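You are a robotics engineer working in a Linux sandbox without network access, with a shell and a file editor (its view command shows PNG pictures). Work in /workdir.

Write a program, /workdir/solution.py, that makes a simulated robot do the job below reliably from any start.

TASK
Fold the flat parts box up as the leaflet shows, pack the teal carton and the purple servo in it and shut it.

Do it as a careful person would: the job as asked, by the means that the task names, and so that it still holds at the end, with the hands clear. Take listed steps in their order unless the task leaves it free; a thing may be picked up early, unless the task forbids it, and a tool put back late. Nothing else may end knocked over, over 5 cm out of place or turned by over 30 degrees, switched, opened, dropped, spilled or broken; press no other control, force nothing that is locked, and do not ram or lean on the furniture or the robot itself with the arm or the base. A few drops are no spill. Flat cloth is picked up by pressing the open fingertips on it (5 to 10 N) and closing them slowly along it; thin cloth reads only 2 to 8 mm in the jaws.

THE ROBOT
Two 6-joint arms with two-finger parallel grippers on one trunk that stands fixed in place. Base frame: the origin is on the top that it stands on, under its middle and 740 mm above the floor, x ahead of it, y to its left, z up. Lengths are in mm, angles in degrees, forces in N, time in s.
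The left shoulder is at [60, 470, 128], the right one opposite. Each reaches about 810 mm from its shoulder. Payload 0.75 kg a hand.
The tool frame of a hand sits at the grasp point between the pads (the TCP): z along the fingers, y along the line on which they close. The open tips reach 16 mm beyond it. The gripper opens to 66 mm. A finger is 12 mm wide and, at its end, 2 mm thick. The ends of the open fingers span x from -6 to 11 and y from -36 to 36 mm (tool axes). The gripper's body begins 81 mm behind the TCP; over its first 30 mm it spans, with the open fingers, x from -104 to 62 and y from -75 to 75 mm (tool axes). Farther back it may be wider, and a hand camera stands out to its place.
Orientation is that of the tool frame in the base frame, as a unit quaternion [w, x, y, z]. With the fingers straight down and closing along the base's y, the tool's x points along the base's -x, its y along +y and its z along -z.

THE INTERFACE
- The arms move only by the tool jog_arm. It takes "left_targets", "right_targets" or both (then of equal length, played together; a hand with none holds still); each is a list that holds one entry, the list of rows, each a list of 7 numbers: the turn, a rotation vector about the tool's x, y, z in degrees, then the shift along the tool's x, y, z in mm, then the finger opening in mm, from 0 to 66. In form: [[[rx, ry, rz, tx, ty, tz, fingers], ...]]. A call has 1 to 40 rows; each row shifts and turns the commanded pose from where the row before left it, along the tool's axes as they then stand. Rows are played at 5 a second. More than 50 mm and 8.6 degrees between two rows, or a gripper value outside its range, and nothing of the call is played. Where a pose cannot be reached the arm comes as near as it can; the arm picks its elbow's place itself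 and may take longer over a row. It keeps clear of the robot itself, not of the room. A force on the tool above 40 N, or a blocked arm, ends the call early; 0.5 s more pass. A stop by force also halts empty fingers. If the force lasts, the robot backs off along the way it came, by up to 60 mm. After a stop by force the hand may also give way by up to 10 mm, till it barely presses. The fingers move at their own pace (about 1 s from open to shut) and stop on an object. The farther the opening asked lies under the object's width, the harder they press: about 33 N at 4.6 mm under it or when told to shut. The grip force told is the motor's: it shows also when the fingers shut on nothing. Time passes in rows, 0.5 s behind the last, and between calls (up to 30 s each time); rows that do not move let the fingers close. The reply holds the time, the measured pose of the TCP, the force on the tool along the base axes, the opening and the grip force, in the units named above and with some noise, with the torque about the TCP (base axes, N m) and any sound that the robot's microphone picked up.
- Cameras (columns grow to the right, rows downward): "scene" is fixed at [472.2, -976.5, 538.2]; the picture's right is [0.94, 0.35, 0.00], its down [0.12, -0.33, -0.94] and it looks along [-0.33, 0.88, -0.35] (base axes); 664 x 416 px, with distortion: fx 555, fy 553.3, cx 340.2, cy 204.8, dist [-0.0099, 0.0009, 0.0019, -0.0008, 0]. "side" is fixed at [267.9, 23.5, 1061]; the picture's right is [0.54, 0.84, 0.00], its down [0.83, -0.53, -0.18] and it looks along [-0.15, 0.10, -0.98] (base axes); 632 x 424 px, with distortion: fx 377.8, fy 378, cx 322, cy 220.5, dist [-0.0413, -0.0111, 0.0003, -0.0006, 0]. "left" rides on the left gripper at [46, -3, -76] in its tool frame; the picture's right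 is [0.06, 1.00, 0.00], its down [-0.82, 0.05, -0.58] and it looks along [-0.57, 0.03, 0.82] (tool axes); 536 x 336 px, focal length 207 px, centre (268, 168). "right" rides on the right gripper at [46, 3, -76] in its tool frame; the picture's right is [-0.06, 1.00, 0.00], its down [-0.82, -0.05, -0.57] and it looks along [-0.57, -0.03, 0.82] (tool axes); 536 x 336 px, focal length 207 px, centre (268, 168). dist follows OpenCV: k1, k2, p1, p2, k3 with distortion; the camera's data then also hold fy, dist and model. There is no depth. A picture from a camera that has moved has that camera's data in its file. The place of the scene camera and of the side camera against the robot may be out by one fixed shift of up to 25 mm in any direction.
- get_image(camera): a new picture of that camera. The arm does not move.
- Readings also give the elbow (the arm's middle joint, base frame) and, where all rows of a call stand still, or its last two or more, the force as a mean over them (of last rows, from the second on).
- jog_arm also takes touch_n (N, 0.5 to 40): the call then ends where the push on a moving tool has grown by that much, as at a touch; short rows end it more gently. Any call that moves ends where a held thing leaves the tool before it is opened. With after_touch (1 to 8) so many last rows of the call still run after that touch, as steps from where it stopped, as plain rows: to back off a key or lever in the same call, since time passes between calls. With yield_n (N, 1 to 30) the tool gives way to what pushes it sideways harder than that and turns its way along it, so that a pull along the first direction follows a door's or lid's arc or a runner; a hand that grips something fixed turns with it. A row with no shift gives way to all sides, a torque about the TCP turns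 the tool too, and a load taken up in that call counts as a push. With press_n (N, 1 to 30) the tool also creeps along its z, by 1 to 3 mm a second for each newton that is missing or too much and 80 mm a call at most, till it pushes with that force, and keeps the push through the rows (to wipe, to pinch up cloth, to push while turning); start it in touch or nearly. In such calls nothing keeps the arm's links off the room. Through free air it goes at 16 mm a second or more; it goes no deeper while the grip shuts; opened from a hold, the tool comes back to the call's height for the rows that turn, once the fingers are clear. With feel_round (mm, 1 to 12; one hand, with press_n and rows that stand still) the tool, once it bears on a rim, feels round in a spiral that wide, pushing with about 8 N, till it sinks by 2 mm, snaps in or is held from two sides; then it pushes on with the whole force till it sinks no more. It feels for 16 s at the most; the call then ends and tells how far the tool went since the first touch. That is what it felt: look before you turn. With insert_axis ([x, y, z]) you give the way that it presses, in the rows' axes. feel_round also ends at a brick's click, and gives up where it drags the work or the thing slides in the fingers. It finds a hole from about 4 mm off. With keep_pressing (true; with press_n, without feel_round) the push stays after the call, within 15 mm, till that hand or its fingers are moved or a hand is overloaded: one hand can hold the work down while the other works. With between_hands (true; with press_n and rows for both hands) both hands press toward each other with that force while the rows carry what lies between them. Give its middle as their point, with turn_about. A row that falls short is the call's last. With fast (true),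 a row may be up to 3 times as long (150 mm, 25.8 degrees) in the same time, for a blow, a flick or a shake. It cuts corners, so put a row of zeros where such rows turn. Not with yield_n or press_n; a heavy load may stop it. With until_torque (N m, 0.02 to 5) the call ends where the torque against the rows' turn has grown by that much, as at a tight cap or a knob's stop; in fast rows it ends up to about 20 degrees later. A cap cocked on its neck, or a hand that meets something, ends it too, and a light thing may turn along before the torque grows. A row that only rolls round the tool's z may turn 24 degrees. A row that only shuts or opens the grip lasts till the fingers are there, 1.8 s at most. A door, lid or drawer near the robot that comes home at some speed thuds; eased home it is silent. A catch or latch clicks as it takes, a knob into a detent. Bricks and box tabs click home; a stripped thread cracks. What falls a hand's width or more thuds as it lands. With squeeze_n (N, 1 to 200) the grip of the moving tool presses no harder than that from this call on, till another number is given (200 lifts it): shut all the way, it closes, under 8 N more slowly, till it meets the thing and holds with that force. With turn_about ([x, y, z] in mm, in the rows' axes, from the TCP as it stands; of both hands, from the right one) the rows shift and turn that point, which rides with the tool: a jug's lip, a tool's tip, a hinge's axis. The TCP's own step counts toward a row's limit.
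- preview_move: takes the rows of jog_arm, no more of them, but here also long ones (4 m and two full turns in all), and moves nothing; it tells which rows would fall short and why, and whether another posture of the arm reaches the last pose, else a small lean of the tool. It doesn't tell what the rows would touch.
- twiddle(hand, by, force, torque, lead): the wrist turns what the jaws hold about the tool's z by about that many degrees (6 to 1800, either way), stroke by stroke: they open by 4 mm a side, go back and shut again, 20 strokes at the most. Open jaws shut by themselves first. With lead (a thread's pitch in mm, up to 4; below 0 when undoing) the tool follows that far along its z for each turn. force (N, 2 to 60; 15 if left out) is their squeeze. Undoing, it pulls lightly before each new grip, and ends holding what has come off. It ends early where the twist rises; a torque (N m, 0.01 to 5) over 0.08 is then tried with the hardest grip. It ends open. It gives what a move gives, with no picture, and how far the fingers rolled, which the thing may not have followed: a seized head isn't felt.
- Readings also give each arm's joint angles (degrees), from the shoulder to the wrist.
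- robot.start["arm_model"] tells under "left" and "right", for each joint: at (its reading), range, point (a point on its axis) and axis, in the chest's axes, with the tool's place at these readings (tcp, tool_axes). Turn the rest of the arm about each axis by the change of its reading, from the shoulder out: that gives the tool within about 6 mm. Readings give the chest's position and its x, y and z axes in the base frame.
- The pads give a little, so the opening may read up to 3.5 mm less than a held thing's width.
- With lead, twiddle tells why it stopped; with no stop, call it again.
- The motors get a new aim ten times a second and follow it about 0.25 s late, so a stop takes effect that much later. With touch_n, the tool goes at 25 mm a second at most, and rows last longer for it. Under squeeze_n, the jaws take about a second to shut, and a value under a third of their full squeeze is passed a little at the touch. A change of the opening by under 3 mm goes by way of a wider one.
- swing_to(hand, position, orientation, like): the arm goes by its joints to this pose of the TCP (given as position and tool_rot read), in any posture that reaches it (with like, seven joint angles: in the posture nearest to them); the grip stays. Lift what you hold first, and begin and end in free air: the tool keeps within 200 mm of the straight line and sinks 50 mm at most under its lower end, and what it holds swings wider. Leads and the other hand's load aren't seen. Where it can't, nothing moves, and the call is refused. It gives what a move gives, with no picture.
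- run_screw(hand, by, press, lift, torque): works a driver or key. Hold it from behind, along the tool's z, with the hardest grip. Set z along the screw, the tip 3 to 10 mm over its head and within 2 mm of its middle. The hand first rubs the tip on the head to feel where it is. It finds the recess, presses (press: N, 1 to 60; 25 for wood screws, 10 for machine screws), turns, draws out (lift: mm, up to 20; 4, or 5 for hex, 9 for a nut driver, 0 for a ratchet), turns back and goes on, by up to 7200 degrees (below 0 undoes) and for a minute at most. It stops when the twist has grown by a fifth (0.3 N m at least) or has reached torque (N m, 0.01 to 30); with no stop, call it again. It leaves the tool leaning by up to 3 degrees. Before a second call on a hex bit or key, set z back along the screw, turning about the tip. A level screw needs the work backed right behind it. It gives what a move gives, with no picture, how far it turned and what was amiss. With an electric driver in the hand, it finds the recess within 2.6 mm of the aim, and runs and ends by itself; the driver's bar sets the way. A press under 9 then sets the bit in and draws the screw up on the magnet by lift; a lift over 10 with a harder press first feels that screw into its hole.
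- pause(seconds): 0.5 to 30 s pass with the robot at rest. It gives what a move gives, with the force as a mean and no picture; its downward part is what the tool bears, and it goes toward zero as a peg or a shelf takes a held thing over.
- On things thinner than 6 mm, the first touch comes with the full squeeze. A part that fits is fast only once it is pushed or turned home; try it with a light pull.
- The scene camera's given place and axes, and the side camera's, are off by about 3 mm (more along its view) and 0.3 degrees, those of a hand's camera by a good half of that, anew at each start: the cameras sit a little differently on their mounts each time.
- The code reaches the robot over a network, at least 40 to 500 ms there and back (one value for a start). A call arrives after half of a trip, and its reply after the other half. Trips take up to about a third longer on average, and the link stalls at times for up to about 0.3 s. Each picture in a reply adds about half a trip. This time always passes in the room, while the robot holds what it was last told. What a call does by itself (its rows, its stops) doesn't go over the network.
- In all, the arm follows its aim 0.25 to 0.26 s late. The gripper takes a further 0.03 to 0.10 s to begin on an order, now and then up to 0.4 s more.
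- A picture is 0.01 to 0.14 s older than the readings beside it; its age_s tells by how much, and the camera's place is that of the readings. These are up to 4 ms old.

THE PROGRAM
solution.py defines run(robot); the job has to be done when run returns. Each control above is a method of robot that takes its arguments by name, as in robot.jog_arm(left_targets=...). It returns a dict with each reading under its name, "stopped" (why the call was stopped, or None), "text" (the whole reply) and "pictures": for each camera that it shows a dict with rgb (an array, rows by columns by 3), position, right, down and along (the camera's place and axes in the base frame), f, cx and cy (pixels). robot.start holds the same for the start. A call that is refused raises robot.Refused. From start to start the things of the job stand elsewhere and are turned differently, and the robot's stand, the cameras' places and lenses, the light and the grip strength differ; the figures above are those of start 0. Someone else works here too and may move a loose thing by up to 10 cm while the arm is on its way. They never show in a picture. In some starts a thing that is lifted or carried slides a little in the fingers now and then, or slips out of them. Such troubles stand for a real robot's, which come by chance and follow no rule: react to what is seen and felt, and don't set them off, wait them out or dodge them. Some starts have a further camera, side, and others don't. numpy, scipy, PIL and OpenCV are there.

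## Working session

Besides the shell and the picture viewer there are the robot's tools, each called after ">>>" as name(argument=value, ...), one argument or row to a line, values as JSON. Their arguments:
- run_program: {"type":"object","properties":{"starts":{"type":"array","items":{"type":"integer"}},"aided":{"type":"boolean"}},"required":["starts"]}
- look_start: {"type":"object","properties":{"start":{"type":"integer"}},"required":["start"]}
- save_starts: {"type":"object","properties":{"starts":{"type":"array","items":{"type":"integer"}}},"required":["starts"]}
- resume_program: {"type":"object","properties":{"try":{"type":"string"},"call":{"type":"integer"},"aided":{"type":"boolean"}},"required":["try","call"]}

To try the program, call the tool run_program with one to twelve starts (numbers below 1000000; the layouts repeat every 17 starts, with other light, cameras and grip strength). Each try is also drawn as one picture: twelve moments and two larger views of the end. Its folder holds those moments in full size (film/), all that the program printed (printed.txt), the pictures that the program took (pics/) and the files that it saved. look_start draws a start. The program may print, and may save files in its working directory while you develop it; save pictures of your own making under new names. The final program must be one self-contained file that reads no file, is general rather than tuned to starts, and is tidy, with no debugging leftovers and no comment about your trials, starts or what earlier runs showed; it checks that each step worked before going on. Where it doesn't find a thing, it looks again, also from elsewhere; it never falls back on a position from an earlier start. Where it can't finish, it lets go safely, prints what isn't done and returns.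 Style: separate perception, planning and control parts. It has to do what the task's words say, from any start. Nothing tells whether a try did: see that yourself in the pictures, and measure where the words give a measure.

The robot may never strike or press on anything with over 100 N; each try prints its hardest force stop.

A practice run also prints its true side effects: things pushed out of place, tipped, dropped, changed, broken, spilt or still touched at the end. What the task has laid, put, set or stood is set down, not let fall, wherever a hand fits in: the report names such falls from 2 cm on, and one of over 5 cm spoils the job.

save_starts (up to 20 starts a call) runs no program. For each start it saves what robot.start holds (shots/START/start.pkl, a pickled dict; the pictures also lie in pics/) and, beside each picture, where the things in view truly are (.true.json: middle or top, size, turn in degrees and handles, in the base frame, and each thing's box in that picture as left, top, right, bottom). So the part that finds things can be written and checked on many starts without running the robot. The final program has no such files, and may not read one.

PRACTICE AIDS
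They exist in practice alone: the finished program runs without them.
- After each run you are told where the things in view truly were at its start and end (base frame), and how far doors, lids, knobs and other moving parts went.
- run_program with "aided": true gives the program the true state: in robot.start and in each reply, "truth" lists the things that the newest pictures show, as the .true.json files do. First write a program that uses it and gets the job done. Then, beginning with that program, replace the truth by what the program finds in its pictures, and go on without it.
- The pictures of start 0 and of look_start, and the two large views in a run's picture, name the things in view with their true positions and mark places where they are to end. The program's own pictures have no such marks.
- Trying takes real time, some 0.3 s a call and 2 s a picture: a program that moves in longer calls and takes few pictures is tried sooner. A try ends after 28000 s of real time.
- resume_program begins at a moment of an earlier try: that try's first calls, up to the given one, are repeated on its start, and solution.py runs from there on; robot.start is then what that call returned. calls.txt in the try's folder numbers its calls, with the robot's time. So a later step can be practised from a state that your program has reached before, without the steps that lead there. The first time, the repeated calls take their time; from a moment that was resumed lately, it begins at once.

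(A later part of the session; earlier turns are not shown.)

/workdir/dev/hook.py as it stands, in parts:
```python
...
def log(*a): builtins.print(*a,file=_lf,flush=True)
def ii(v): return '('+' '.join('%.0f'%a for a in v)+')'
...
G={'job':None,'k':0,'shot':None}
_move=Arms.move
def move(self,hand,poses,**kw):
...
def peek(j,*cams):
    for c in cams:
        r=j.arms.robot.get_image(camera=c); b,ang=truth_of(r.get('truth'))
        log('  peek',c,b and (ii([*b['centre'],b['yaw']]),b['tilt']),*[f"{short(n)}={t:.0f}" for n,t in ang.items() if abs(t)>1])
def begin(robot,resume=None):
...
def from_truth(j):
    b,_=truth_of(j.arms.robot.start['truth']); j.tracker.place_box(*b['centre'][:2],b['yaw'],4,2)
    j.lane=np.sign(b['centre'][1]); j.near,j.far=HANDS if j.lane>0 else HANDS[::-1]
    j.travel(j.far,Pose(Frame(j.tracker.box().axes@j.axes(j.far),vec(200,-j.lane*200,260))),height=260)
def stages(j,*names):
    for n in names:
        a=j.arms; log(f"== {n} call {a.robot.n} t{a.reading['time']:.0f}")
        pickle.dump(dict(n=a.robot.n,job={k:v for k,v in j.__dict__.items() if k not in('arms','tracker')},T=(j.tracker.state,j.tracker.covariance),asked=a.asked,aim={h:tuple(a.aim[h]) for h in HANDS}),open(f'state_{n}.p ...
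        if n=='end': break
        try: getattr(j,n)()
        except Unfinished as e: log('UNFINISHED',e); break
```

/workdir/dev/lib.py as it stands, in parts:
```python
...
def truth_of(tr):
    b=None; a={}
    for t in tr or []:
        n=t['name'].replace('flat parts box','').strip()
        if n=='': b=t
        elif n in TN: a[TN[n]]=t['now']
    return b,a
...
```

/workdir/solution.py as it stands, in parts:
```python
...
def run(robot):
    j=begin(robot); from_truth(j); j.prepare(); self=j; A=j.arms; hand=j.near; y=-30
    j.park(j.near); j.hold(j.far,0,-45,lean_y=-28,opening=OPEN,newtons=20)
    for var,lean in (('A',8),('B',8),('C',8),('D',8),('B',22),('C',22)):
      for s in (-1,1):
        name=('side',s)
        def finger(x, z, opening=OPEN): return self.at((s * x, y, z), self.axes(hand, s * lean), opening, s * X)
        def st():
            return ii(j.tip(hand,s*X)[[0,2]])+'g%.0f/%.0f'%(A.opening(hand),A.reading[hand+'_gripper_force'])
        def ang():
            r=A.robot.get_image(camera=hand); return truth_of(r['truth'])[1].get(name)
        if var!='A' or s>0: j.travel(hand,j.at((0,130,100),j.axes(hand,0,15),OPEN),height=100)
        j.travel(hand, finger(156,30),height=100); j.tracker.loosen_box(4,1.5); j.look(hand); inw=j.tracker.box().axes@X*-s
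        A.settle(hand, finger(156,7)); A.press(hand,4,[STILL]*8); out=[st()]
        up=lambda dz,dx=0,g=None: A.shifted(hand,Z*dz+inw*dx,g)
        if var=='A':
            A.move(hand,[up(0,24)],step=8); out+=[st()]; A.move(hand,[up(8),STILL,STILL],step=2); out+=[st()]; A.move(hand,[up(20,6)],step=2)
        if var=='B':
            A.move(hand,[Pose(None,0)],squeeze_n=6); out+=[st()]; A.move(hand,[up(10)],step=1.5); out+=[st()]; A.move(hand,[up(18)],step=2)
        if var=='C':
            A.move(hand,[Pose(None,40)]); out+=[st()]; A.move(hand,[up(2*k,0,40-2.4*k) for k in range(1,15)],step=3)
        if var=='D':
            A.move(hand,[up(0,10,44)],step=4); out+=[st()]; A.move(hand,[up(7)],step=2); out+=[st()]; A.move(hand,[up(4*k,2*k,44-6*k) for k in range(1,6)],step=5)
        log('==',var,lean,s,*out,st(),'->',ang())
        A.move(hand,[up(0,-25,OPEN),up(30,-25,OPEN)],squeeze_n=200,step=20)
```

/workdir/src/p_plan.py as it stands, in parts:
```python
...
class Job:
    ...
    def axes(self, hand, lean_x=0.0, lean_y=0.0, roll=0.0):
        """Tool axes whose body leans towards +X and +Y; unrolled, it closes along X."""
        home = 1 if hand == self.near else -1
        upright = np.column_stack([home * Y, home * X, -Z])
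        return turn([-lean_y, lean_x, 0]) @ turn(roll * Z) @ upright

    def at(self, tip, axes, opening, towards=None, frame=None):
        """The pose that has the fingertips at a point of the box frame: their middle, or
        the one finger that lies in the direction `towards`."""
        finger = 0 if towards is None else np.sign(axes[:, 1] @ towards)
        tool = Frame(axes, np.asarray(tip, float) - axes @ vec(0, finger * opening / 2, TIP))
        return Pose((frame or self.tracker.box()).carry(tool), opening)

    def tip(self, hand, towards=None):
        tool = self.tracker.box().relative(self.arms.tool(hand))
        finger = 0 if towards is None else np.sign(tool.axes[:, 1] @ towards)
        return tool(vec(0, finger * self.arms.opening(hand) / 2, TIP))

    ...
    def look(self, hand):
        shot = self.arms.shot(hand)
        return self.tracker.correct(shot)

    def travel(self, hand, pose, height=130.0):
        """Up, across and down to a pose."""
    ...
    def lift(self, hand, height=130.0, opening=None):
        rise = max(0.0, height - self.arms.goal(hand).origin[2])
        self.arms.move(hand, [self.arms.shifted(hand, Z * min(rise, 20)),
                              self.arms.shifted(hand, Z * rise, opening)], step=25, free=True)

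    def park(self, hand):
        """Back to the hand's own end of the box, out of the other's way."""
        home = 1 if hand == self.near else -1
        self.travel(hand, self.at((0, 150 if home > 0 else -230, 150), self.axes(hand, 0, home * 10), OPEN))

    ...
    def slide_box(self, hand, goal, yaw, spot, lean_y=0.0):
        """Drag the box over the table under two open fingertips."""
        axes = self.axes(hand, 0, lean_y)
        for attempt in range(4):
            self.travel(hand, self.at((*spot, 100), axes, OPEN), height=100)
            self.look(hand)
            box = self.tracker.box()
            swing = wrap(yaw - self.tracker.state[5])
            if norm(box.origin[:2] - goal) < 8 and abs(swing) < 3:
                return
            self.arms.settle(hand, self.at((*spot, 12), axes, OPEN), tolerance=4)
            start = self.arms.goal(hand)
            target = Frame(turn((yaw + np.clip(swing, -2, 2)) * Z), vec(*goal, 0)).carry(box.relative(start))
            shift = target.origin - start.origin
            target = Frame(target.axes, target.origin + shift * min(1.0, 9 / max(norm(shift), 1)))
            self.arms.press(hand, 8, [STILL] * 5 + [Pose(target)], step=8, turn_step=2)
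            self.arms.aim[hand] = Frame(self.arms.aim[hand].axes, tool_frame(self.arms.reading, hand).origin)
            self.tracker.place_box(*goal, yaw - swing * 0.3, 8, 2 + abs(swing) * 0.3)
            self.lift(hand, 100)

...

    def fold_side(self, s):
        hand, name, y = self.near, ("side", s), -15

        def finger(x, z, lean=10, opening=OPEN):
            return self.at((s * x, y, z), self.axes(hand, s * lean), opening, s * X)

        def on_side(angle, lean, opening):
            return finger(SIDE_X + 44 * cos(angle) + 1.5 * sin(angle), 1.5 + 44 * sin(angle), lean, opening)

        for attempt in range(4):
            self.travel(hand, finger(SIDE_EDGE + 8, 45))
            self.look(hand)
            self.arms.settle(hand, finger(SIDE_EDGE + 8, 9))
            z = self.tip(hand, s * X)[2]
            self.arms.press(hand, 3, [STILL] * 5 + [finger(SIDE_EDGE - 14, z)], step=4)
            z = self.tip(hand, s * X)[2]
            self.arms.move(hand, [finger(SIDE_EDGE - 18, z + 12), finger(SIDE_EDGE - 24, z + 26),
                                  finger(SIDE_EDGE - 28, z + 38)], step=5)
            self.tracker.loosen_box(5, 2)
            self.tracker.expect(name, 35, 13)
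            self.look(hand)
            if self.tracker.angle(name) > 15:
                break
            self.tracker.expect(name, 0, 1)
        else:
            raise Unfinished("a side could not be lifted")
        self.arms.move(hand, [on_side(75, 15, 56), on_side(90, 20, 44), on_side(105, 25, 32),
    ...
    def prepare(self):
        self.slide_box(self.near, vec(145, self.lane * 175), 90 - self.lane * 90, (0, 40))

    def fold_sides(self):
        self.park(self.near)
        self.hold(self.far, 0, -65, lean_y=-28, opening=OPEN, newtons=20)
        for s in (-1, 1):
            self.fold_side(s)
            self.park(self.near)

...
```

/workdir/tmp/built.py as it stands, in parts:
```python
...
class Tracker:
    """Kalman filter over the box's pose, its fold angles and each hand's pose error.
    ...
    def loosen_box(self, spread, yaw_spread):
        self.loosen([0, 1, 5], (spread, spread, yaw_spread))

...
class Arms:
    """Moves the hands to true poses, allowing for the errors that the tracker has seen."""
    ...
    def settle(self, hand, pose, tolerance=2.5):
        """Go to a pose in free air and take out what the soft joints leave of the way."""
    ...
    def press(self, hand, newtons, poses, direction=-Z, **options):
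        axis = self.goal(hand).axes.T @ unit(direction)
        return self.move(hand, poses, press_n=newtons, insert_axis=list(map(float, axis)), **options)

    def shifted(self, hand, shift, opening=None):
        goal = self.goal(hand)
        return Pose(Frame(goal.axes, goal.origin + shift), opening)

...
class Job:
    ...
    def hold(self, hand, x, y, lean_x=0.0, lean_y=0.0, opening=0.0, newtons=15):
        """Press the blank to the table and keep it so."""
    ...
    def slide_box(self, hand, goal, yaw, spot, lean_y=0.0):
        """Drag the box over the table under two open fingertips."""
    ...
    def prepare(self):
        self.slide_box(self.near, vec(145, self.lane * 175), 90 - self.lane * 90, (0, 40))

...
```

View /workdir/tmp/m.png

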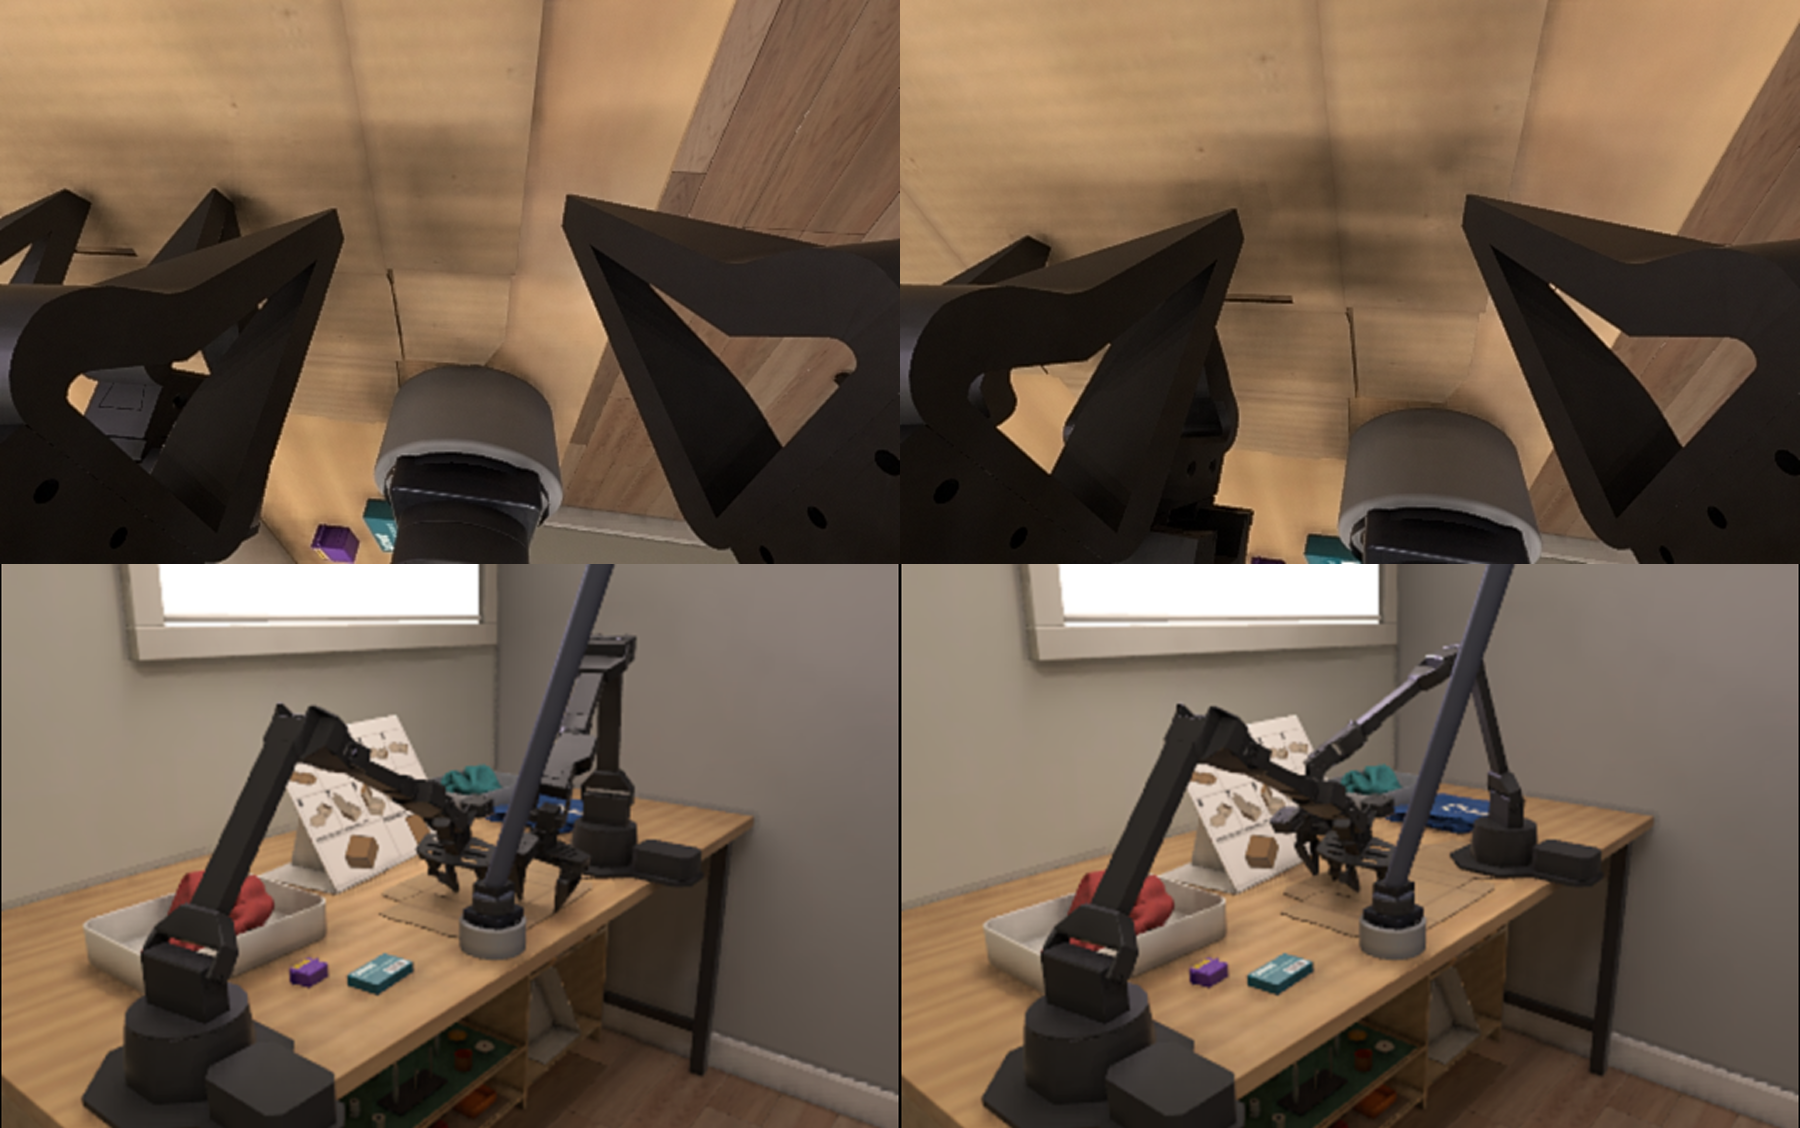

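```bash
cd /workdir; python3 - <<'E'
s=open('solution.py').read()
s=s.replace("j.prepare();","j.slide_box(j.near,vec(150,-218),180,(0,10));").replace("j.hold(j.far,0,-45","j.hold(j.far,0,-65").replace("y=-30","y=-45")
s=s.replace("(('A',8),('B',8),('C',8),('D',8),('B',22),('C',22))","(('C',8),('A',8),('D',8))").replace("for s in (-1,1):","for s in (1,):")
open('solution.py','w').write(s)
E
```

```text
(no output)
```

>>> run_program(
  starts=[4],
  aided=true,
)

```text
start 4: the program ran to its end; ended at 89 s after 59 calls; force stops 0; side effects: post box is still touched; picture: runs/019_start4/film.png
truly, at the start (base frame, mm): flat parts box middle [182.0, -202.0, 2.0], turned -176.0 degrees; teal carton middle [59.0, 181.0, 8.0], turned -84.0 degrees; flat parts box inside top [182.0, -204.0, 3.0], turned -176.0 degrees; purple servo middle [138.0, 244.0, 10.0], turned -82.0 degrees; flat parts box left front ear middle [294.0, -86.0, 2.0], turned to -0.0 degrees (shut 90.0, open 0.0); red t-shirt middle [337.0, 247.0, 40.0]; flat parts box inner wall middle [169.0, -27.0, 2.0], turned to -0.0 degrees (shut 90.0, open 0.0); box leaflet middle [470.0, -198.0, 133.0], turned -81.0 degrees; flat parts box wall top middle [172.0, -59.0, 2.0], turned to -0.0 degrees (shut 90.0, open 0.0); white basket middle [325.0, 265.0, 30.0], turned -90.0 degrees; flat parts box front wall middle [174.0, -91.0, 2.0], turned to -0.0 degrees (shut 90.0, open 0.0); flat parts box left side middle [303.0, -193.0, 2.0], turned to 0.0 degrees (shut 90.0, open 0.0); flat parts box left back ear middle [310.0, -300.0, 2.0], turned to 0.0 degrees (shut 90.0, open 0.0); flat parts box back wall middle [191.0, -312.0, 2.0], turned to -0.0 degrees (shut 90.0, open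 0.0); flat parts box left lid wing middle [308.0, -413.0, 2.0], turned to 0.0 degrees (shut 90.0, open 0.0); flat parts box lid middle [198.0, -418.0, 2.0], turned to 0.0 degrees (shut 90.0, open 0.0)
truly, at the end (base frame, mm): flat parts box middle [181.0, -225.0, 2.0], turned -170.0 degrees; teal carton middle [59.0, 181.0, 8.0], turned -84.0 degrees; flat parts box inside top [181.0, -227.0, 3.0], turned -170.0 degrees; purple servo middle [138.0, 244.0, 10.0], turned -82.0 degrees; flat parts box front wall middle [162.0, -116.0, 2.0], turned to 0.3 degrees (shut 90.0, open 0.0); flat parts box wall top middle [157.0, -84.0, 2.0], turned to -0.0 degrees (shut 90.0, open 0.0); flat parts box right side middle [62.0, -246.0, 6.0], turned to 8.3 degrees (shut 90.0, open 0.0); flat parts box right front ear middle [44.0, -139.0, 6.0], turned to 0.0 degrees (shut 90.0, open 0.0); flat parts box inner wall middle [152.0, -53.0, 2.0], turned to -0.0 degrees (shut 90.0, open 0.0); flat parts box left front ear middle [282.0, -99.0, 2.0], turned to 0.0 degrees (shut 90.0, open 0.0); flat parts box left side middle [300.0, -205.0, 2.0], turned to 0.3 degrees (shut 90.0, open 0.0); flat parts box right back ear middle [80.0, -352.0, 6.0], turned to 0.0 degrees (shut 90.0, open 0.0); flat parts box back wall middle [199.0, -335.0, 2.0], turned to -0.0 degrees (shut 90.0, open 0.0); flat parts box left back ear middle [318.0, -311.0, 2.0], turned to 0.1 degrees (shut 90.0, open 0.0); flat parts box right lid wing middle [110.0, -460.0, 2.0], turned to 0.1 degrees (shut 90.0, open 0.0); flat parts box lid middle [217.0, -439.0, 2.0], turned to -0.0 degrees (shut 90.0, open 0.0)
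truly, parts that move: flat parts box left front ear turns from 90 (shut) to 0 (open) degrees: -0 at the start, -0 to -0 on the way, 0 at the end; flat parts box inner wall turns from 90 (shut) to 0 (open) degrees: -0 at the start, -0 to -0 on the way, -0 at the end; flat parts box wall top turns from 90 (shut) to 0 (open) degrees: -0 at the start, -0 to -0 on the way, -0 at the end; flat parts box front wall turns from 90 (shut) to 0 (open) degrees: -0 at the start, -0 to 0.3 on the way, 0.3 at the end; flat parts box left side turns from 90 (shut) to 0 (open) degrees: 0 at the start, 0 to 0.3 on the way, 0.3 at the end; flat parts box left back ear turns from 90 (shut) to 0 (open) degrees: 0 at the start, 0 to 0.1 on the way, 0.1 at the end; flat parts box back wall turns from 90 (shut) to 0 (open) degrees: -0 at the start, -0 to -0 on the way, -0 at the end; flat parts box left lid wing turns from 90 (shut) to 0 (open) degrees: 0 at the start, 0 to 0 on the way, 0 at the end
```

```bash
cd /workdir; dev/L | paste -s -d' ' | sed 's/  L/\nL/g' | cut -c1-200
```

```text
/workdir/runs/019_start4 STOP None
L1r 33/96 (183 -204 -176) T(182 -202 -176)
L2r 42/118 (155 -213 184) T(153 -209 -175)
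L3r 39/113 (150 -216 184) T(149 -211 -175)
L4r 38/112 (150 -216 183) T(148 -211 -175)
L5l 64/140 (144 -219 182) T(148 -211 -175)
L6r 20/53 (153 -228 183) T(150 -221 -174) == C 8 1 (157 2)g66/0 (149 4)g41/2 (126 29)g7/0 -> 0.4
L7r 23/58 (157 -230 184) T(155 -223 -174) == A 8 1 (155 2)g65/0 (149 2)g66/1 (143 5)g66/2 (138 22)g66/1 -> 20.0
L8r 25/58 (165 -231 185) T(165 -225 -172) s+=4/0 == D 8 1 (155 3)g66/0 (149 4)g46/4 (148 7)g46/4 (129 27)g16/7 -> 28.1 59 88.8 s jog_arm
```

```bash
cd /workdir; cat > solution.py <<'E'
exec(open('/workdir/dev/hook.py').read())
Arms.move=lambda self,h,p,**k: (_move(self,h,p,**k) or log('STOP',self.reading['stopped']))
Tracker.correct=_correct
def run(robot):
    j=begin(robot); from_truth(j); self=j; A=j.arms; hand=j.near; y=-45; lean=8
    for cy,trials in((-178,(('A',1),('A',-1),('D',1))),(-215,(('A',1),('A',-1),('D',1),('D',-1),('E',1),('E',-1)))):
      j.slide_box(j.near,vec(148,cy),180,(0,10))
      j.park(j.near); j.hold(j.far,0,-62,lean_y=-28,opening=OPEN,newtons=25)
      for var,s in trials:
        name=('side',s)
        def finger(x, z, opening=OPEN): return self.at((s * x, y, z), self.axes(hand, s * lean), opening, s * X)
        def st():
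            r=A.robot.get_image(camera=hand); b,a=truth_of(r['truth']); G['a']=a.get(name,-9); G['b']=b
            return ii([*j.tip(hand,s*X)[[0,2]],b['centre'][0]-x0])+'%.1f'%G['a']
        j.travel(hand,j.at((0,130,100),j.axes(hand,0,15),OPEN),height=100)
        j.travel(hand, finger(156,30),height=100); j.tracker.loosen_box(6,1.5); j.look(hand); inw=j.tracker.box().axes@X*-s
        b=truth_of(A.robot.last['truth'])[0]; x0=b['centre'][0]
        A.settle(hand, finger(156,7)); A.press(hand,4,[STILL]*8); out=[]
        up=lambda dz,dx=0,g=None: A.shifted(hand,Z*dz+inw*dx,g)
        if var=='A': A.move(hand,[up(0,24)],step=8); g=66; dg=0; dx=1
        if var=='D': A.move(hand,[up(0,8,44)],step=4); g=44; dg=4; dx=0
        if var=='E': A.move(hand,[up(0,14)],step=4); g=66; dg=0; dx=2
        out+=[st()]
        for k in range(7):
            g-=dg; A.move(hand,[up(6 if k==0 else 3.5,dx,g)],step=2); out+=[st()]
            if G['a']>8: break
        log(var,s,ii([*b['centre'][:2],b['yaw']]),*out)
        A.move(hand,[up(0,-35,OPEN),up(30,-35,OPEN)],step=20)
      j.travel(hand,j.at((0,130,100),j.axes(hand,0,15),OPEN),height=100); j.lift(j.far); j.park(j.far); j.tracker.loosen_box(6,2)
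E
sed -i 's/np.clip(swing, -2, 2)/np.clip(2 * swing, -6, 6)/' src/p_plan.py
```

```text
(no output)
```

>>> run_program(
  starts=[12,4],
  aided=true,
)

```text
start 12: the program ran to its end; ended at 272 s after 201 calls; force stops 0; side effects: none; picture: runs/020_start12/film.png
truly, at the start (base frame, mm): flat parts box middle [150.0, -128.0, 2.0], turned 172.0 degrees; teal carton middle [18.0, 239.0, 8.0], turned 15.0 degrees; flat parts box inside top [150.0, -130.0, 3.0], turned 172.0 degrees; purple servo middle [119.0, 213.0, 10.0], turned -28.0 degrees; red t-shirt middle [337.0, 247.0, 40.0]; flat parts box left side middle [270.0, -146.0, 2.0], turned to 0.0 degrees (shut 90.0, open 0.0); box leaflet middle [475.0, -232.0, 133.0], turned -89.0 degrees; flat parts box left front ear middle [285.0, -40.0, 2.0], turned to -0.0 degrees (shut 90.0, open 0.0); white basket middle [325.0, 265.0, 30.0], turned -90.0 degrees; flat parts box left back ear middle [254.0, -253.0, 2.0], turned to 0.0 degrees (shut 90.0, open 0.0); flat parts box front wall middle [167.0, -19.0, 2.0], turned to -0.0 degrees (shut 90.0, open 0.0); flat parts box wall top middle [171.0, 13.0, 2.0], turned to -0.0 degrees (shut 90.0, open 0.0); flat parts box inner wall middle [176.0, 45.0, 2.0], turned to -0.0 degrees (shut 90.0, open 0.0); flat parts box back wall middle [134.0, -238.0, 2.0], turned to -0.0 degrees (shut 90.0, open 0.0); flat parts box left lid wing middle [226.0, -362.0, 2.0], turned to 0.0 degrees (shut 90.0, open 0.0); flat parts box right side middle [31.0, -111.0, 2.0], turned to -0.0 degrees (shut 90.0, open 0.0)
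truly, at the end (base frame, mm): flat parts box middle [151.0, -221.0, 2.0], turned 177.0 degrees; teal carton middle [18.0, 239.0, 8.0], turned 15.0 degrees; flat parts box inside top [151.0, -223.0, 3.0], turned 177.0 degrees; purple servo middle [119.0, 213.0, 10.0], turned -28.0 degrees; flat parts box lid middle [138.0, -437.0, 2.0], turned to 0.0 degrees (shut 90.0, open 0.0); flat parts box back wall middle [144.0, -332.0, 2.0], turned to -0.0 degrees (shut 90.0, open 0.0); flat parts box inner wall middle [161.0, -47.0, 2.0], turned to -0.0 degrees (shut 90.0, open 0.0); flat parts box wall top middle [159.0, -78.0, 2.0], turned to -0.0 degrees (shut 90.0, open 0.0); flat parts box left lid wing middle [247.0, -447.0, 2.0], turned to 0.0 degrees (shut 90.0, open 0.0); flat parts box front wall middle [157.0, -111.0, 2.0], turned to 0.1 degrees (shut 90.0, open 0.0); flat parts box left back ear middle [265.0, -336.0, 2.0], turned to 0.0 degrees (shut 90.0, open 0.0); flat parts box right lid wing middle [29.0, -434.0, 2.0], turned to 0.0 degrees (shut 90.0, open 0.0); flat parts box right back ear middle [24.0, -322.0, 2.0], turned to 0.1 degrees (shut 90.0, open 0.0); flat parts box lid flap middle [133.0, -538.0, 2.0], turned to 0.0 degrees (shut 90.0, open 0.0); flat parts box left front ear middle [277.0, -121.0, 2.0], turned to 0.2 degrees (shut 90.0, open 0.0); flat parts box right front ear middle [37.0, -107.0, 2.0], turned to 0.2 degrees (shut 90.0, open 0.0)
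truly, parts that move: flat parts box left side turns from 90 (shut) to 0 (open) degrees: 0 at the start, 0 to 11.6 on the way, 0.1 at the end; flat parts box left front ear turns from 90 (shut) to 0 (open) degrees: -0 at the start, -0 to 0.2 on the way, 0.2 at the end; flat parts box left back ear turns from 90 (shut) to 0 (open) degrees: 0 at the start, 0 to 0.1 on the way, 0 at the end; flat parts box front wall turns from 90 (shut) to 0 (open) degrees: -0 at the start, -0 to 0.2 on the way, 0.1 at the end; flat parts box wall top turns from 90 (shut) to 0 (open) degrees: -0 at the start, -0 to -0 on the way, -0 at the end; flat parts box inner wall turns from 90 (shut) to 0 (open) degrees: -0 at the start, -0 to -0 on the way, -0 at the end; flat parts box back wall turns from 90 (shut) to 0 (open) degrees: -0 at the start, -0 to -0 on the way, -0 at the end; flat parts box left lid wing turns from 90 (shut) to 0 (open) degrees: 0 at the start, 0 to 0.1 on the way, 0 at the end

start 4: the program ran to its end; ended at 245 s after 223 calls; force stops 0; side effects: none; picture: runs/020_start4/film.png
truly, at the start (base frame, mm): flat parts box middle [182.0, -202.0, 2.0], turned -176.0 degrees; teal carton middle [59.0, 181.0, 8.0], turned -84.0 degrees; flat parts box inside top [182.0, -204.0, 3.0], turned -176.0 degrees; purple servo middle [138.0, 244.0, 10.0], turned -82.0 degrees; flat parts box left front ear middle [294.0, -86.0, 2.0], turned to -0.0 degrees (shut 90.0, open 0.0); red t-shirt middle [337.0, 247.0, 40.0]; flat parts box inner wall middle [169.0, -27.0, 2.0], turned to -0.0 degrees (shut 90.0, open 0.0); box leaflet middle [470.0, -198.0, 133.0], turned -81.0 degrees; flat parts box wall top middle [172.0, -59.0, 2.0], turned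 to -0.0 degrees (shut 90.0, open 0.0); white basket middle [325.0, 265.0, 30.0], turned -90.0 degrees; flat parts box front wall middle [174.0, -91.0, 2.0], turned to -0.0 degrees (shut 90.0, open 0.0); flat parts box left side middle [303.0, -193.0, 2.0], turned to 0.0 degrees (shut 90.0, open 0.0); flat parts box left back ear middle [310.0, -300.0, 2.0], turned to 0.0 degrees (shut 90.0, open 0.0); flat parts box back wall middle [191.0, -312.0, 2.0], turned to -0.0 degrees (shut 90.0, open 0.0); flat parts box left lid wing middle [308.0, -413.0, 2.0], turned to 0.0 degrees (shut 90.0, open 0.0); flat parts box lid middle [198.0, -418.0, 2.0], turned to 0.0 degrees (shut 90.0, open 0.0)
truly, at the end (base frame, mm): flat parts box middle [144.0, -211.0, 2.0], turned -177.0 degrees; teal carton middle [59.0, 181.0, 8.0], turned -84.0 degrees; flat parts box inside top [144.0, -213.0, 3.0], turned -177.0 degrees; purple servo middle [138.0, 244.0, 10.0], turned -82.0 degrees; flat parts box back wall middle [149.0, -322.0, 2.0], turned to -0.0 degrees (shut 90.0, open 0.0); flat parts box lid middle [154.0, -427.0, 2.0], turned to 0.0 degrees (shut 90.0, open 0.0); flat parts box inner wall middle [135.0, -36.0, 2.0], turned to -0.0 degrees (shut 90.0, open 0.0); flat parts box wall top middle [137.0, -68.0, 2.0], turned to -0.0 degrees (shut 90.0, open 0.0); flat parts box left lid wing middle [264.0, -425.0, 2.0], turned to 0.1 degrees (shut 90.0, open 0.0); flat parts box left back ear middle [269.0, -313.0, 2.0], turned to 0.2 degrees (shut 90.0, open 0.0); flat parts box front wall middle [138.0, -100.0, 2.0], turned to 0.0 degrees (shut 90.0, open 0.0); flat parts box right lid wing middle [45.0, -436.0, 2.0], turned to 0.1 degrees (shut 90.0, open 0.0); flat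 parts box right back ear middle [29.0, -324.0, 2.0], turned to 0.2 degrees (shut 90.0, open 0.0); flat parts box lid flap middle [159.0, -528.0, 2.0], turned to 0.0 degrees (shut 90.0, open 0.0); flat parts box right front ear middle [18.0, -109.0, 2.0], turned to 0.1 degrees (shut 90.0, open 0.0); flat parts box left front ear middle [259.0, -98.0, 2.0], turned to 0.2 degrees (shut 90.0, open 0.0)
truly, parts that move: flat parts box left front ear turns from 90 (shut) to 0 (open) degrees: -0 at the start, -0 to 0.2 on the way, 0.2 at the end; flat parts box inner wall turns from 90 (shut) to 0 (open) degrees: -0 at the start, -0 to -0 on the way, -0 at the end; flat parts box wall top turns from 90 (shut) to 0 (open) degrees: -0 at the start, -0 to -0 on the way, -0 at the end; flat parts box front wall turns from 90 (shut) to 0 (open) degrees: -0 at the start, -0 to 0.2 on the way, 0 at the end; flat parts box left side turns from 90 (shut) to 0 (open) degrees: 0 at the start, 0 to 11.3 on the way, 0.1 at the end; flat parts box left back ear turns from 90 (shut) to 0 (open) degrees: 0 at the start, 0 to 0.2 on the way, 0.2 at the end; flat parts box back wall turns from 90 (shut) to 0 (open) degrees: -0 at the start, -0 to -0 on the way, -0 at the end; flat parts box left lid wing turns from 90 (shut) to 0 (open) degrees: 0 at the start, 0 to 0.1 on the way, 0.1 at the end
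```

```bash
cd /workdir; dev/L
```

```text
/workdir/runs/020_start12
A 1 (151 -195 174) (153 -4 1)0.1 (147 -4 3)0.2 (146 -4 4)0.3 (145 -1 5)2.8 (144 2 6)6.3 (143 6 7)9.5
A -1 (158 -200 175) (-151 -4 0)0.0 (-150 -4 -2)0.0 (-148 -3 -5)0.8 (-147 -0 -5)3.4 (-146 3 -6)6.4 (-145 5 -7)8.8
D 1 (151 -203 173) (150 -3 0)0.0 (147 -3 1)0.1 (145 -2 3)1.9 (144 2 4)5.3 (144 5 5)8.1
A 1 (154 -236 177) (149 -4 0)0.2 (146 -3 4)0.6 (144 -0 6)3.6 (143 3 7)6.7 (142 6 7)9.9
A -1 (161 -239 178) (-151 -4 -1)0.2 (-147 -4 -5)0.4 (-147 -1 -6)3.2 (-146 1 -7)5.8 (-145 5 -7)9.6
D 1 (154 -243 176) (148 -3 0)0.0 (146 -1 2)2.2 (144 3 4)5.8 (143 6 5)8.6
D -1 (159 -244 177) (-152 -5 -1)-0.0 (-148 -2 -6)2.0 (-139 0 -7)0.9 (-128 1 -7)0.9 (-126 4 -7)0.9 (-123 7 -7)0.9 (-122 12 -7)0.9 (-120 15 -7)0.9
E 1 (152 -246 176) (153 -3 0)0.1 (148 -2 0)1.2 (147 0 2)3.7 (146 3 3)6.4 (145 7 4)10.1
E -1 (156 -246 177) (-152 -6 0)0.8 (-151 -3 -1)4.4 (-151 1 -2)7.8 (-149 4 -3)11.6
201 271.6 s jog_arm
/workdir/runs/020_start4
STOP None
A 1 (148 -184 -176) (150 3 1)0.1 (147 3 4)0.6 (146 5 5)2.1 (145 9 6)5.4 (144 12 7)8.7
A -1 (155 -189 -175) (-150 3 -1)0.1 (-148 4 -2)0.0 (-146 6 -4)2.5 (-146 10 -4)6.2 (-145 13 -5)9.4
D 1 (150 -193 -176) (150 4 0)0.5 (150 4 0)0.6 (148 8 1)2.6 (147 11 2)5.3 (129 14 2)0.4 (127 18 2)0.4 (125 22 2)0.4 (123 25 2)0.4
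A 1 (146 -217 -175) (150 2 1)0.3 (146 2 5)1.1 (144 6 7)3.9 (143 9 9)6.8 (142 12 10)10.1
A -1 (156 -222 -174) (-150 3 -1)0.1 (-146 3 -5)0.8 (-145 6 -6)3.0 (-144 9 -7)6.0 (-143 12 -8)9.5
D 1 (148 -226 -176) (150 2 0)-0.0 (148 2 3)0.6 (147 5 4)3.6 (145 9 5)7.3 (129 12 6)0.3 (127 15 6)0.3 (125 19 6)0.3 (122 23 6)0.3
D -1 (154 -227 -175) (-150 3 -1)-0.0 (-148 5 -3)1.4 (-144 7 -7)3.8 (-142 11 -9)7.2 (-127 14 -9)0.1 (-124 17 -9)0.1 (-121 19 -9)0.1 (-119 23 -9)0.1
E 1 (145 -229 -177) (151 1 0)0.3 (150 2 0)1.1 (150 4 1)3.7 (148 9 2)7.5 (147 11 3)9.4
E -1 (148 -230 -176) (-151 3 0)0.1 (-150 4 0)1.3 (-150 8 0)5.6 (-149 10 -1)7.9 (-148 14 -2)11.3
223 244.6 s jog_arm
```

```bash
cd /workdir; python3 - <<'E'
s=open('src/p_plan.py').read()
a=s.index("            self.travel(hand, finger(SIDE_EDGE + 8, 45))"); b=s.index("            self.tracker.loosen_box(5, 2)")
s=s[:a]+"""            self.travel(hand, finger(SIDE_EDGE + 6, 30), height=100)
            self.look(hand)
            self.pick_up_edge(hand, finger(SIDE_EDGE + 6, 7), -s * X, 14 + 4 * attempt)
"""+s[b:]
s=s.replace("    def fold_side(self, s):",'''    def pick_up_edge(self, hand, beside, inward, push):
        """Raise the edge of a panel that lies flat: a fingertip on the table bears against
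        it and rises slowly, so that the pad takes it along."""
        arms, inward = self.arms, self.tracker.box().axes @ inward
        arms.settle(hand, beside)
        arms.press(hand, 4, [STILL] * 8)
        arms.move(hand, [arms.shifted(hand, inward * push), STILL], step=4)
        arms.move(hand, [arms.shifted(hand, inward * (push_on) + Z * rise)
                         for push_on, rise in ((2, 6), (14, 26), (24, 38))], step=2)

    def fold_side(self, s):''')
s=s.replace('("side", s), -15','("side", s), -40').replace("lean=10, opening=OPEN","lean=8, opening=OPEN").replace("self.lane * 175","self.lane * 195").replace("0, -65, lean_y=-28, opening=OPEN, newtons=20","0, -62, lean_y=-28, opening=OPEN, newtons=22")
open('src/p_plan.py','w').write(s)
E
cat > solution.py <<'E'
exec(open('/workdir/dev/hook.py').read())
def run(robot):
    j=begin(robot); from_truth(j)
    stages(j,'prepare','fold_sides','fold_back_ears','fold_front_ears','end'); peek(j,'scene')
E
```

```text
(no output)
```

>>> run_program(
  starts=[12],
  aided=true,
)

```text
start 12: the program ran to its end; ended at 175 s after 80 calls; force stops 1, the hardest at 40 N; side effects: post box is still touched; post box back is still touched; picture: runs/021_start12/film.png
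truly, at the start (base frame, mm): flat parts box middle [150.0, -128.0, 2.0], turned 172.0 degrees; teal carton middle [18.0, 239.0, 8.0], turned 15.0 degrees; flat parts box inside top [150.0, -130.0, 3.0], turned 172.0 degrees; purple servo middle [119.0, 213.0, 10.0], turned -28.0 degrees; red t-shirt middle [337.0, 247.0, 40.0]; flat parts box left side middle [270.0, -146.0, 2.0], turned to 0.0 degrees (shut 90.0, open 0.0); box leaflet middle [475.0, -232.0, 133.0], turned -89.0 degrees; flat parts box left front ear middle [285.0, -40.0, 2.0], turned to -0.0 degrees (shut 90.0, open 0.0); white basket middle [325.0, 265.0, 30.0], turned -90.0 degrees; flat parts box left back ear middle [254.0, -253.0, 2.0], turned to 0.0 degrees (shut 90.0, open 0.0); flat parts box front wall middle [167.0, -19.0, 2.0], turned to -0.0 degrees (shut 90.0, open 0.0); flat parts box wall top middle [171.0, 13.0, 2.0], turned to -0.0 degrees (shut 90.0, open 0.0); flat parts box inner wall middle [176.0, 45.0, 2.0], turned to -0.0 degrees (shut 90.0, open 0.0); flat parts box back wall middle [134.0, -238.0, 2.0], turned to -0.0 degrees (shut 90.0, open 0.0); flat parts box left lid wing middle [226.0, -362.0, 2.0], turned to 0.0 degrees (shut 90.0, open 0.0); flat parts box right side middle [31.0, -111.0, 2.0], turned to -0.0 degrees (shut 90.0, open 0.0)
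truly, at the end (base frame, mm): flat parts box middle [151.0, -188.0, 2.0], turned 176.0 degrees; teal carton middle [18.0, 239.0, 8.0], turned 15.0 degrees; flat parts box inside top [151.0, -190.0, 3.0], turned 176.0 degrees; purple servo middle [119.0, 213.0, 10.0], turned -28.0 degrees; flat parts box back wall middle [144.0, -298.0, 2.0], turned to 0.3 degrees (shut 90.0, open 0.0); flat parts box right front ear middle [38.0, -73.0, 3.0], turned to 0.0 degrees (shut 90.0, open 0.0); flat parts box left back ear middle [264.0, -303.0, 7.0], turned to 0.2 degrees (shut 90.0, open 0.0); flat parts box left side middle [271.0, -195.0, 7.0], turned to 9.9 degrees (shut 90.0, open 0.0); flat parts box front wall middle [158.0, -77.0, 2.0], turned to 0.0 degrees (shut 90.0, open 0.0); flat parts box lid middle [138.0, -404.0, 2.0], turned to -0.4 degrees (shut 90.0, open 0.0); flat parts box wall top middle [160.0, -45.0, 2.0], turned to -0.1 degrees (shut 90.0, open 0.0); flat parts box right back ear middle [24.0, -288.0, 3.0], turned to 0.1 degrees (shut 90.0, open 0.0); flat parts box right side middle [31.0, -180.0, 3.0], turned to 2.6 degrees (shut 90.0, open 0.0); flat parts box inner wall middle [162.0, -13.0, 2.0], turned to -0.0 degrees (shut 90.0, open 0.0); flat parts box left lid wing middle [247.0, -414.0, 2.0], turned to 0.0 degrees (shut 90.0, open 0.0); flat parts box right lid wing middle [28.0, -400.0, 2.0], turned to 0.0 degrees (shut 90.0, open 0.0)
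truly, parts that move: flat parts box left side turns from 90 (shut) to 0 (open) degrees: 0 at the start, 0 to 29.7 on the way, 9.9 at the end; flat parts box left front ear turns from 90 (shut) to 0 (open) degrees: -0 at the start, -0 to -0 on the way, -0 at the end; flat parts box left back ear turns from 90 (shut) to 0 (open) degrees: 0 at the start, 0 to 0.3 on the way, 0.2 at the end; flat parts box front wall turns from 90 (shut) to 0 (open) degrees: -0 at the start, -0 to 0.2 on the way, 0 at the end; flat parts box wall top turns from 90 (shut) to 0 (open) degrees: -0 at the start, -0.1 to -0 on the way, -0.1 at the end; flat parts box inner wall turns from 90 (shut) to 0 (open) degrees: -0 at the start, -0 to -0 on the way, -0 at the end; flat parts box back wall turns from 90 (shut) to 0 (open) degrees: -0 at the start, -0 to 0.4 on the way, 0.3 at the end; flat parts box left lid wing turns from 90 (shut) to 0 (open) degrees: 0 at the start, 0 to 0 on the way, 0 at the end
```

```bash
cd /workdir; dev/L
```

```text
/workdir/runs/021_start12
== prepare call 1 t4
 L1r 46/122 (152 -130 173) T(150 -128 172)
#6 slide_box668 N (-13 103 1) lag(-1 -10 4) F(-0 -9 11) g66 
 L2r 55/146 (149 -195 178) T(151 -193 176)
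== fold_sides call 9 t18
 L3l 47/120 (151 -193 178) T(151 -193 176)
#13 hold649 F (-2 -62 18) lag(-1 0 2) F(0 2 4) g66 
#14 hold650 F (-4 -52 7) lag(-4 9 4) F(0 -5 23) g66 
 L4r 26/55 (149 -198 178) T(152 -203 177)
#19 pick_up_edge680 N (-123 -40 1) lag(0 -0 4) F(0 -1 11) g65 
#20 pick_up_edge681 N (-123 -40 0) lag(-14 0 3) F(-13 -9 8) g66 
#21 pick_up_edge682 N (-107 -30 29) lag(-22 9 -5) F(-15 -4 -3) g66 
 L5r 23/56 (146 -204 176) T(147 -208 175) s-=30/29
#23 fold_side706 N (-50 -39 29) lag(-4 1 -0) F(-1 1 4) g20 
#25 fold_side709 N (-102 -37 97) lag(1 3 -11) F(-1 -1 -7) g66 
 L6r 26/84 (145 -204 176) T(146 -208 175) s-=10/80
 L7r 25/61 (144 -204 176) T(146 -209 175) s-=10/80
#31 pick_up_edge680 N (122 -40 -0) lag(-1 -1 4) F(1 -0 8) g66 
#32 pick_up_edge681 N (122 -41 -1) lag(13 -2 3) F(10 -5 9) g66 
#33 pick_up_edge682 N (85 -35 28) lag(-0 4 -6) F(1 -2 -8) g66 
 L8r 19/51 (148 -211 177) T(154 -210 177) s-=10/80 s+=2/18
#35 fold_side706 N (46 -40 32) lag(1 0 3) F(2 1 4) g20 
#37 fold_side709 N (103 -37 102) lag(-0 3 -7) F(0 -2 -6) g66 
 L9r 26/85 (149 -212 177) T(154 -211 177) s-=10/79 s+=2/78
== fold_back_ears call 39 t88
 L10r 31/133 (148 -211 176) T(154 -211 177) s-=10/80 s+=2/78
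#42 fold_ear724 N (-118 111 82) lag(0 -1 -3) F(-6 -4 -3) g4 
#44 fold_ear726 N (-87 55 33) lag(3 3 -1) F(5 3 1) g24 
#46 fold_ear730 N (-86 102 94) lag(3 2 -6) F(-1 -2 -7) g66 
 L11r 15/147 (148 -211 176) T(154 -211 177) s-=10/81 e-+=0/86 s+=2/78
 L12r LOST 4/166 (148 -211 176) T(154 -211 177) s-=10/81 e-+=0/86 s+=2/78
#50 fold_ear724 N (116 115 79) lag(-1 3 -6) F(-3 5 -1) g5 
#52 fold_ear726 N (88 56 31) lag(-2 4 -3) F(-1 7 1) g24 
#54 fold_ear730 N (87 104 95) lag(-2 4 -5) F(-1 -3 -6) g66 
 L13r 38/165 (153 -209 176) T(154 -212 177) s-=10/81 e-+=0/84 s+=2/86 e++=0/85
== fold_front_ears call 55 t125
 L14r 15/105 (153 -208 176) T(150 -193 176) s-=10/82 e-+=0/85 s+=3/86 e++=0/85
#60 hold649 N (-2 45 18) lag(-2 0 2) F(-1 0 5) g0 
#61 hold650 N (-4 38 -9) lag(0 0 0) F(-2 -1 -0) g0 q(45 -18 160 52 26 -91) stopped in row 9 (right hand): the force on the tool passed its limit 
 L15l 38/119 (148 -191 175) T(151 -188 176) s-=10/84 e-+=0/86 s+=3/86 e++=0/85
#64 fold_ear724 F (-117 -114 61) lag(0 -1 -23) F(-12 21 -0) g4 
#68 fold_ear726 F (-86 -51 30) lag(4 1 -3) F(11 -22 -1) g24 
#70 fold_ear730 F (-86 -101 80) lag(3 -0 -20) F(-2 3 -7) g66 
 L16l 28/123 (148 -190 176) T(151 -188 176) s-=10/80 e--=-0/91 e-+=0/85 s+=3/86 e++=0/85
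 L17l 46/145 (148 -191 176) T(151 -188 176) s-=10/82 e--~93 e-+=0/86 s+=3/86 e++=0/86
#74 fold_ear724 F (109 -114 86) lag(0 0 0) F(0 -4 -1) g4 q(90 27 78 4 62 -5) left hand out of reach, approached as far as the arm can: row 1 (row 1: the arm would meet the robot's body; s
#75 settle555 F (109 -114 86) lag(0 0 0) F(-0 5 4) g4 q(90 27 78 4 62 -5) left hand out of reach, approached as far as the arm can: row 1 (row 1: the arm would meet the robot's body; s
#76 fold_ear726 F (109 -114 86) lag(0 0 0) F(-1 2 3) g4 q(90 27 78 4 62 -5) left hand out of reach, approached as far as the arm can: row 1 (row 1: the arm would meet the robot's body; s
#78 fold_ear730 F (88 -101 84) lag(-1 -1 -16) F(-1 2 -6) g66 
 L18l 31/130 (149 -191 176) T(151 -188 176) s-=10/82 e-+=0/86 s+=3/87 e+-=0/94 e++=0/86
== end call 79 t173
 peek scene ('(151 -188 2 176)', 0) s-=10 s+=3
80 174.8 s get_image
```

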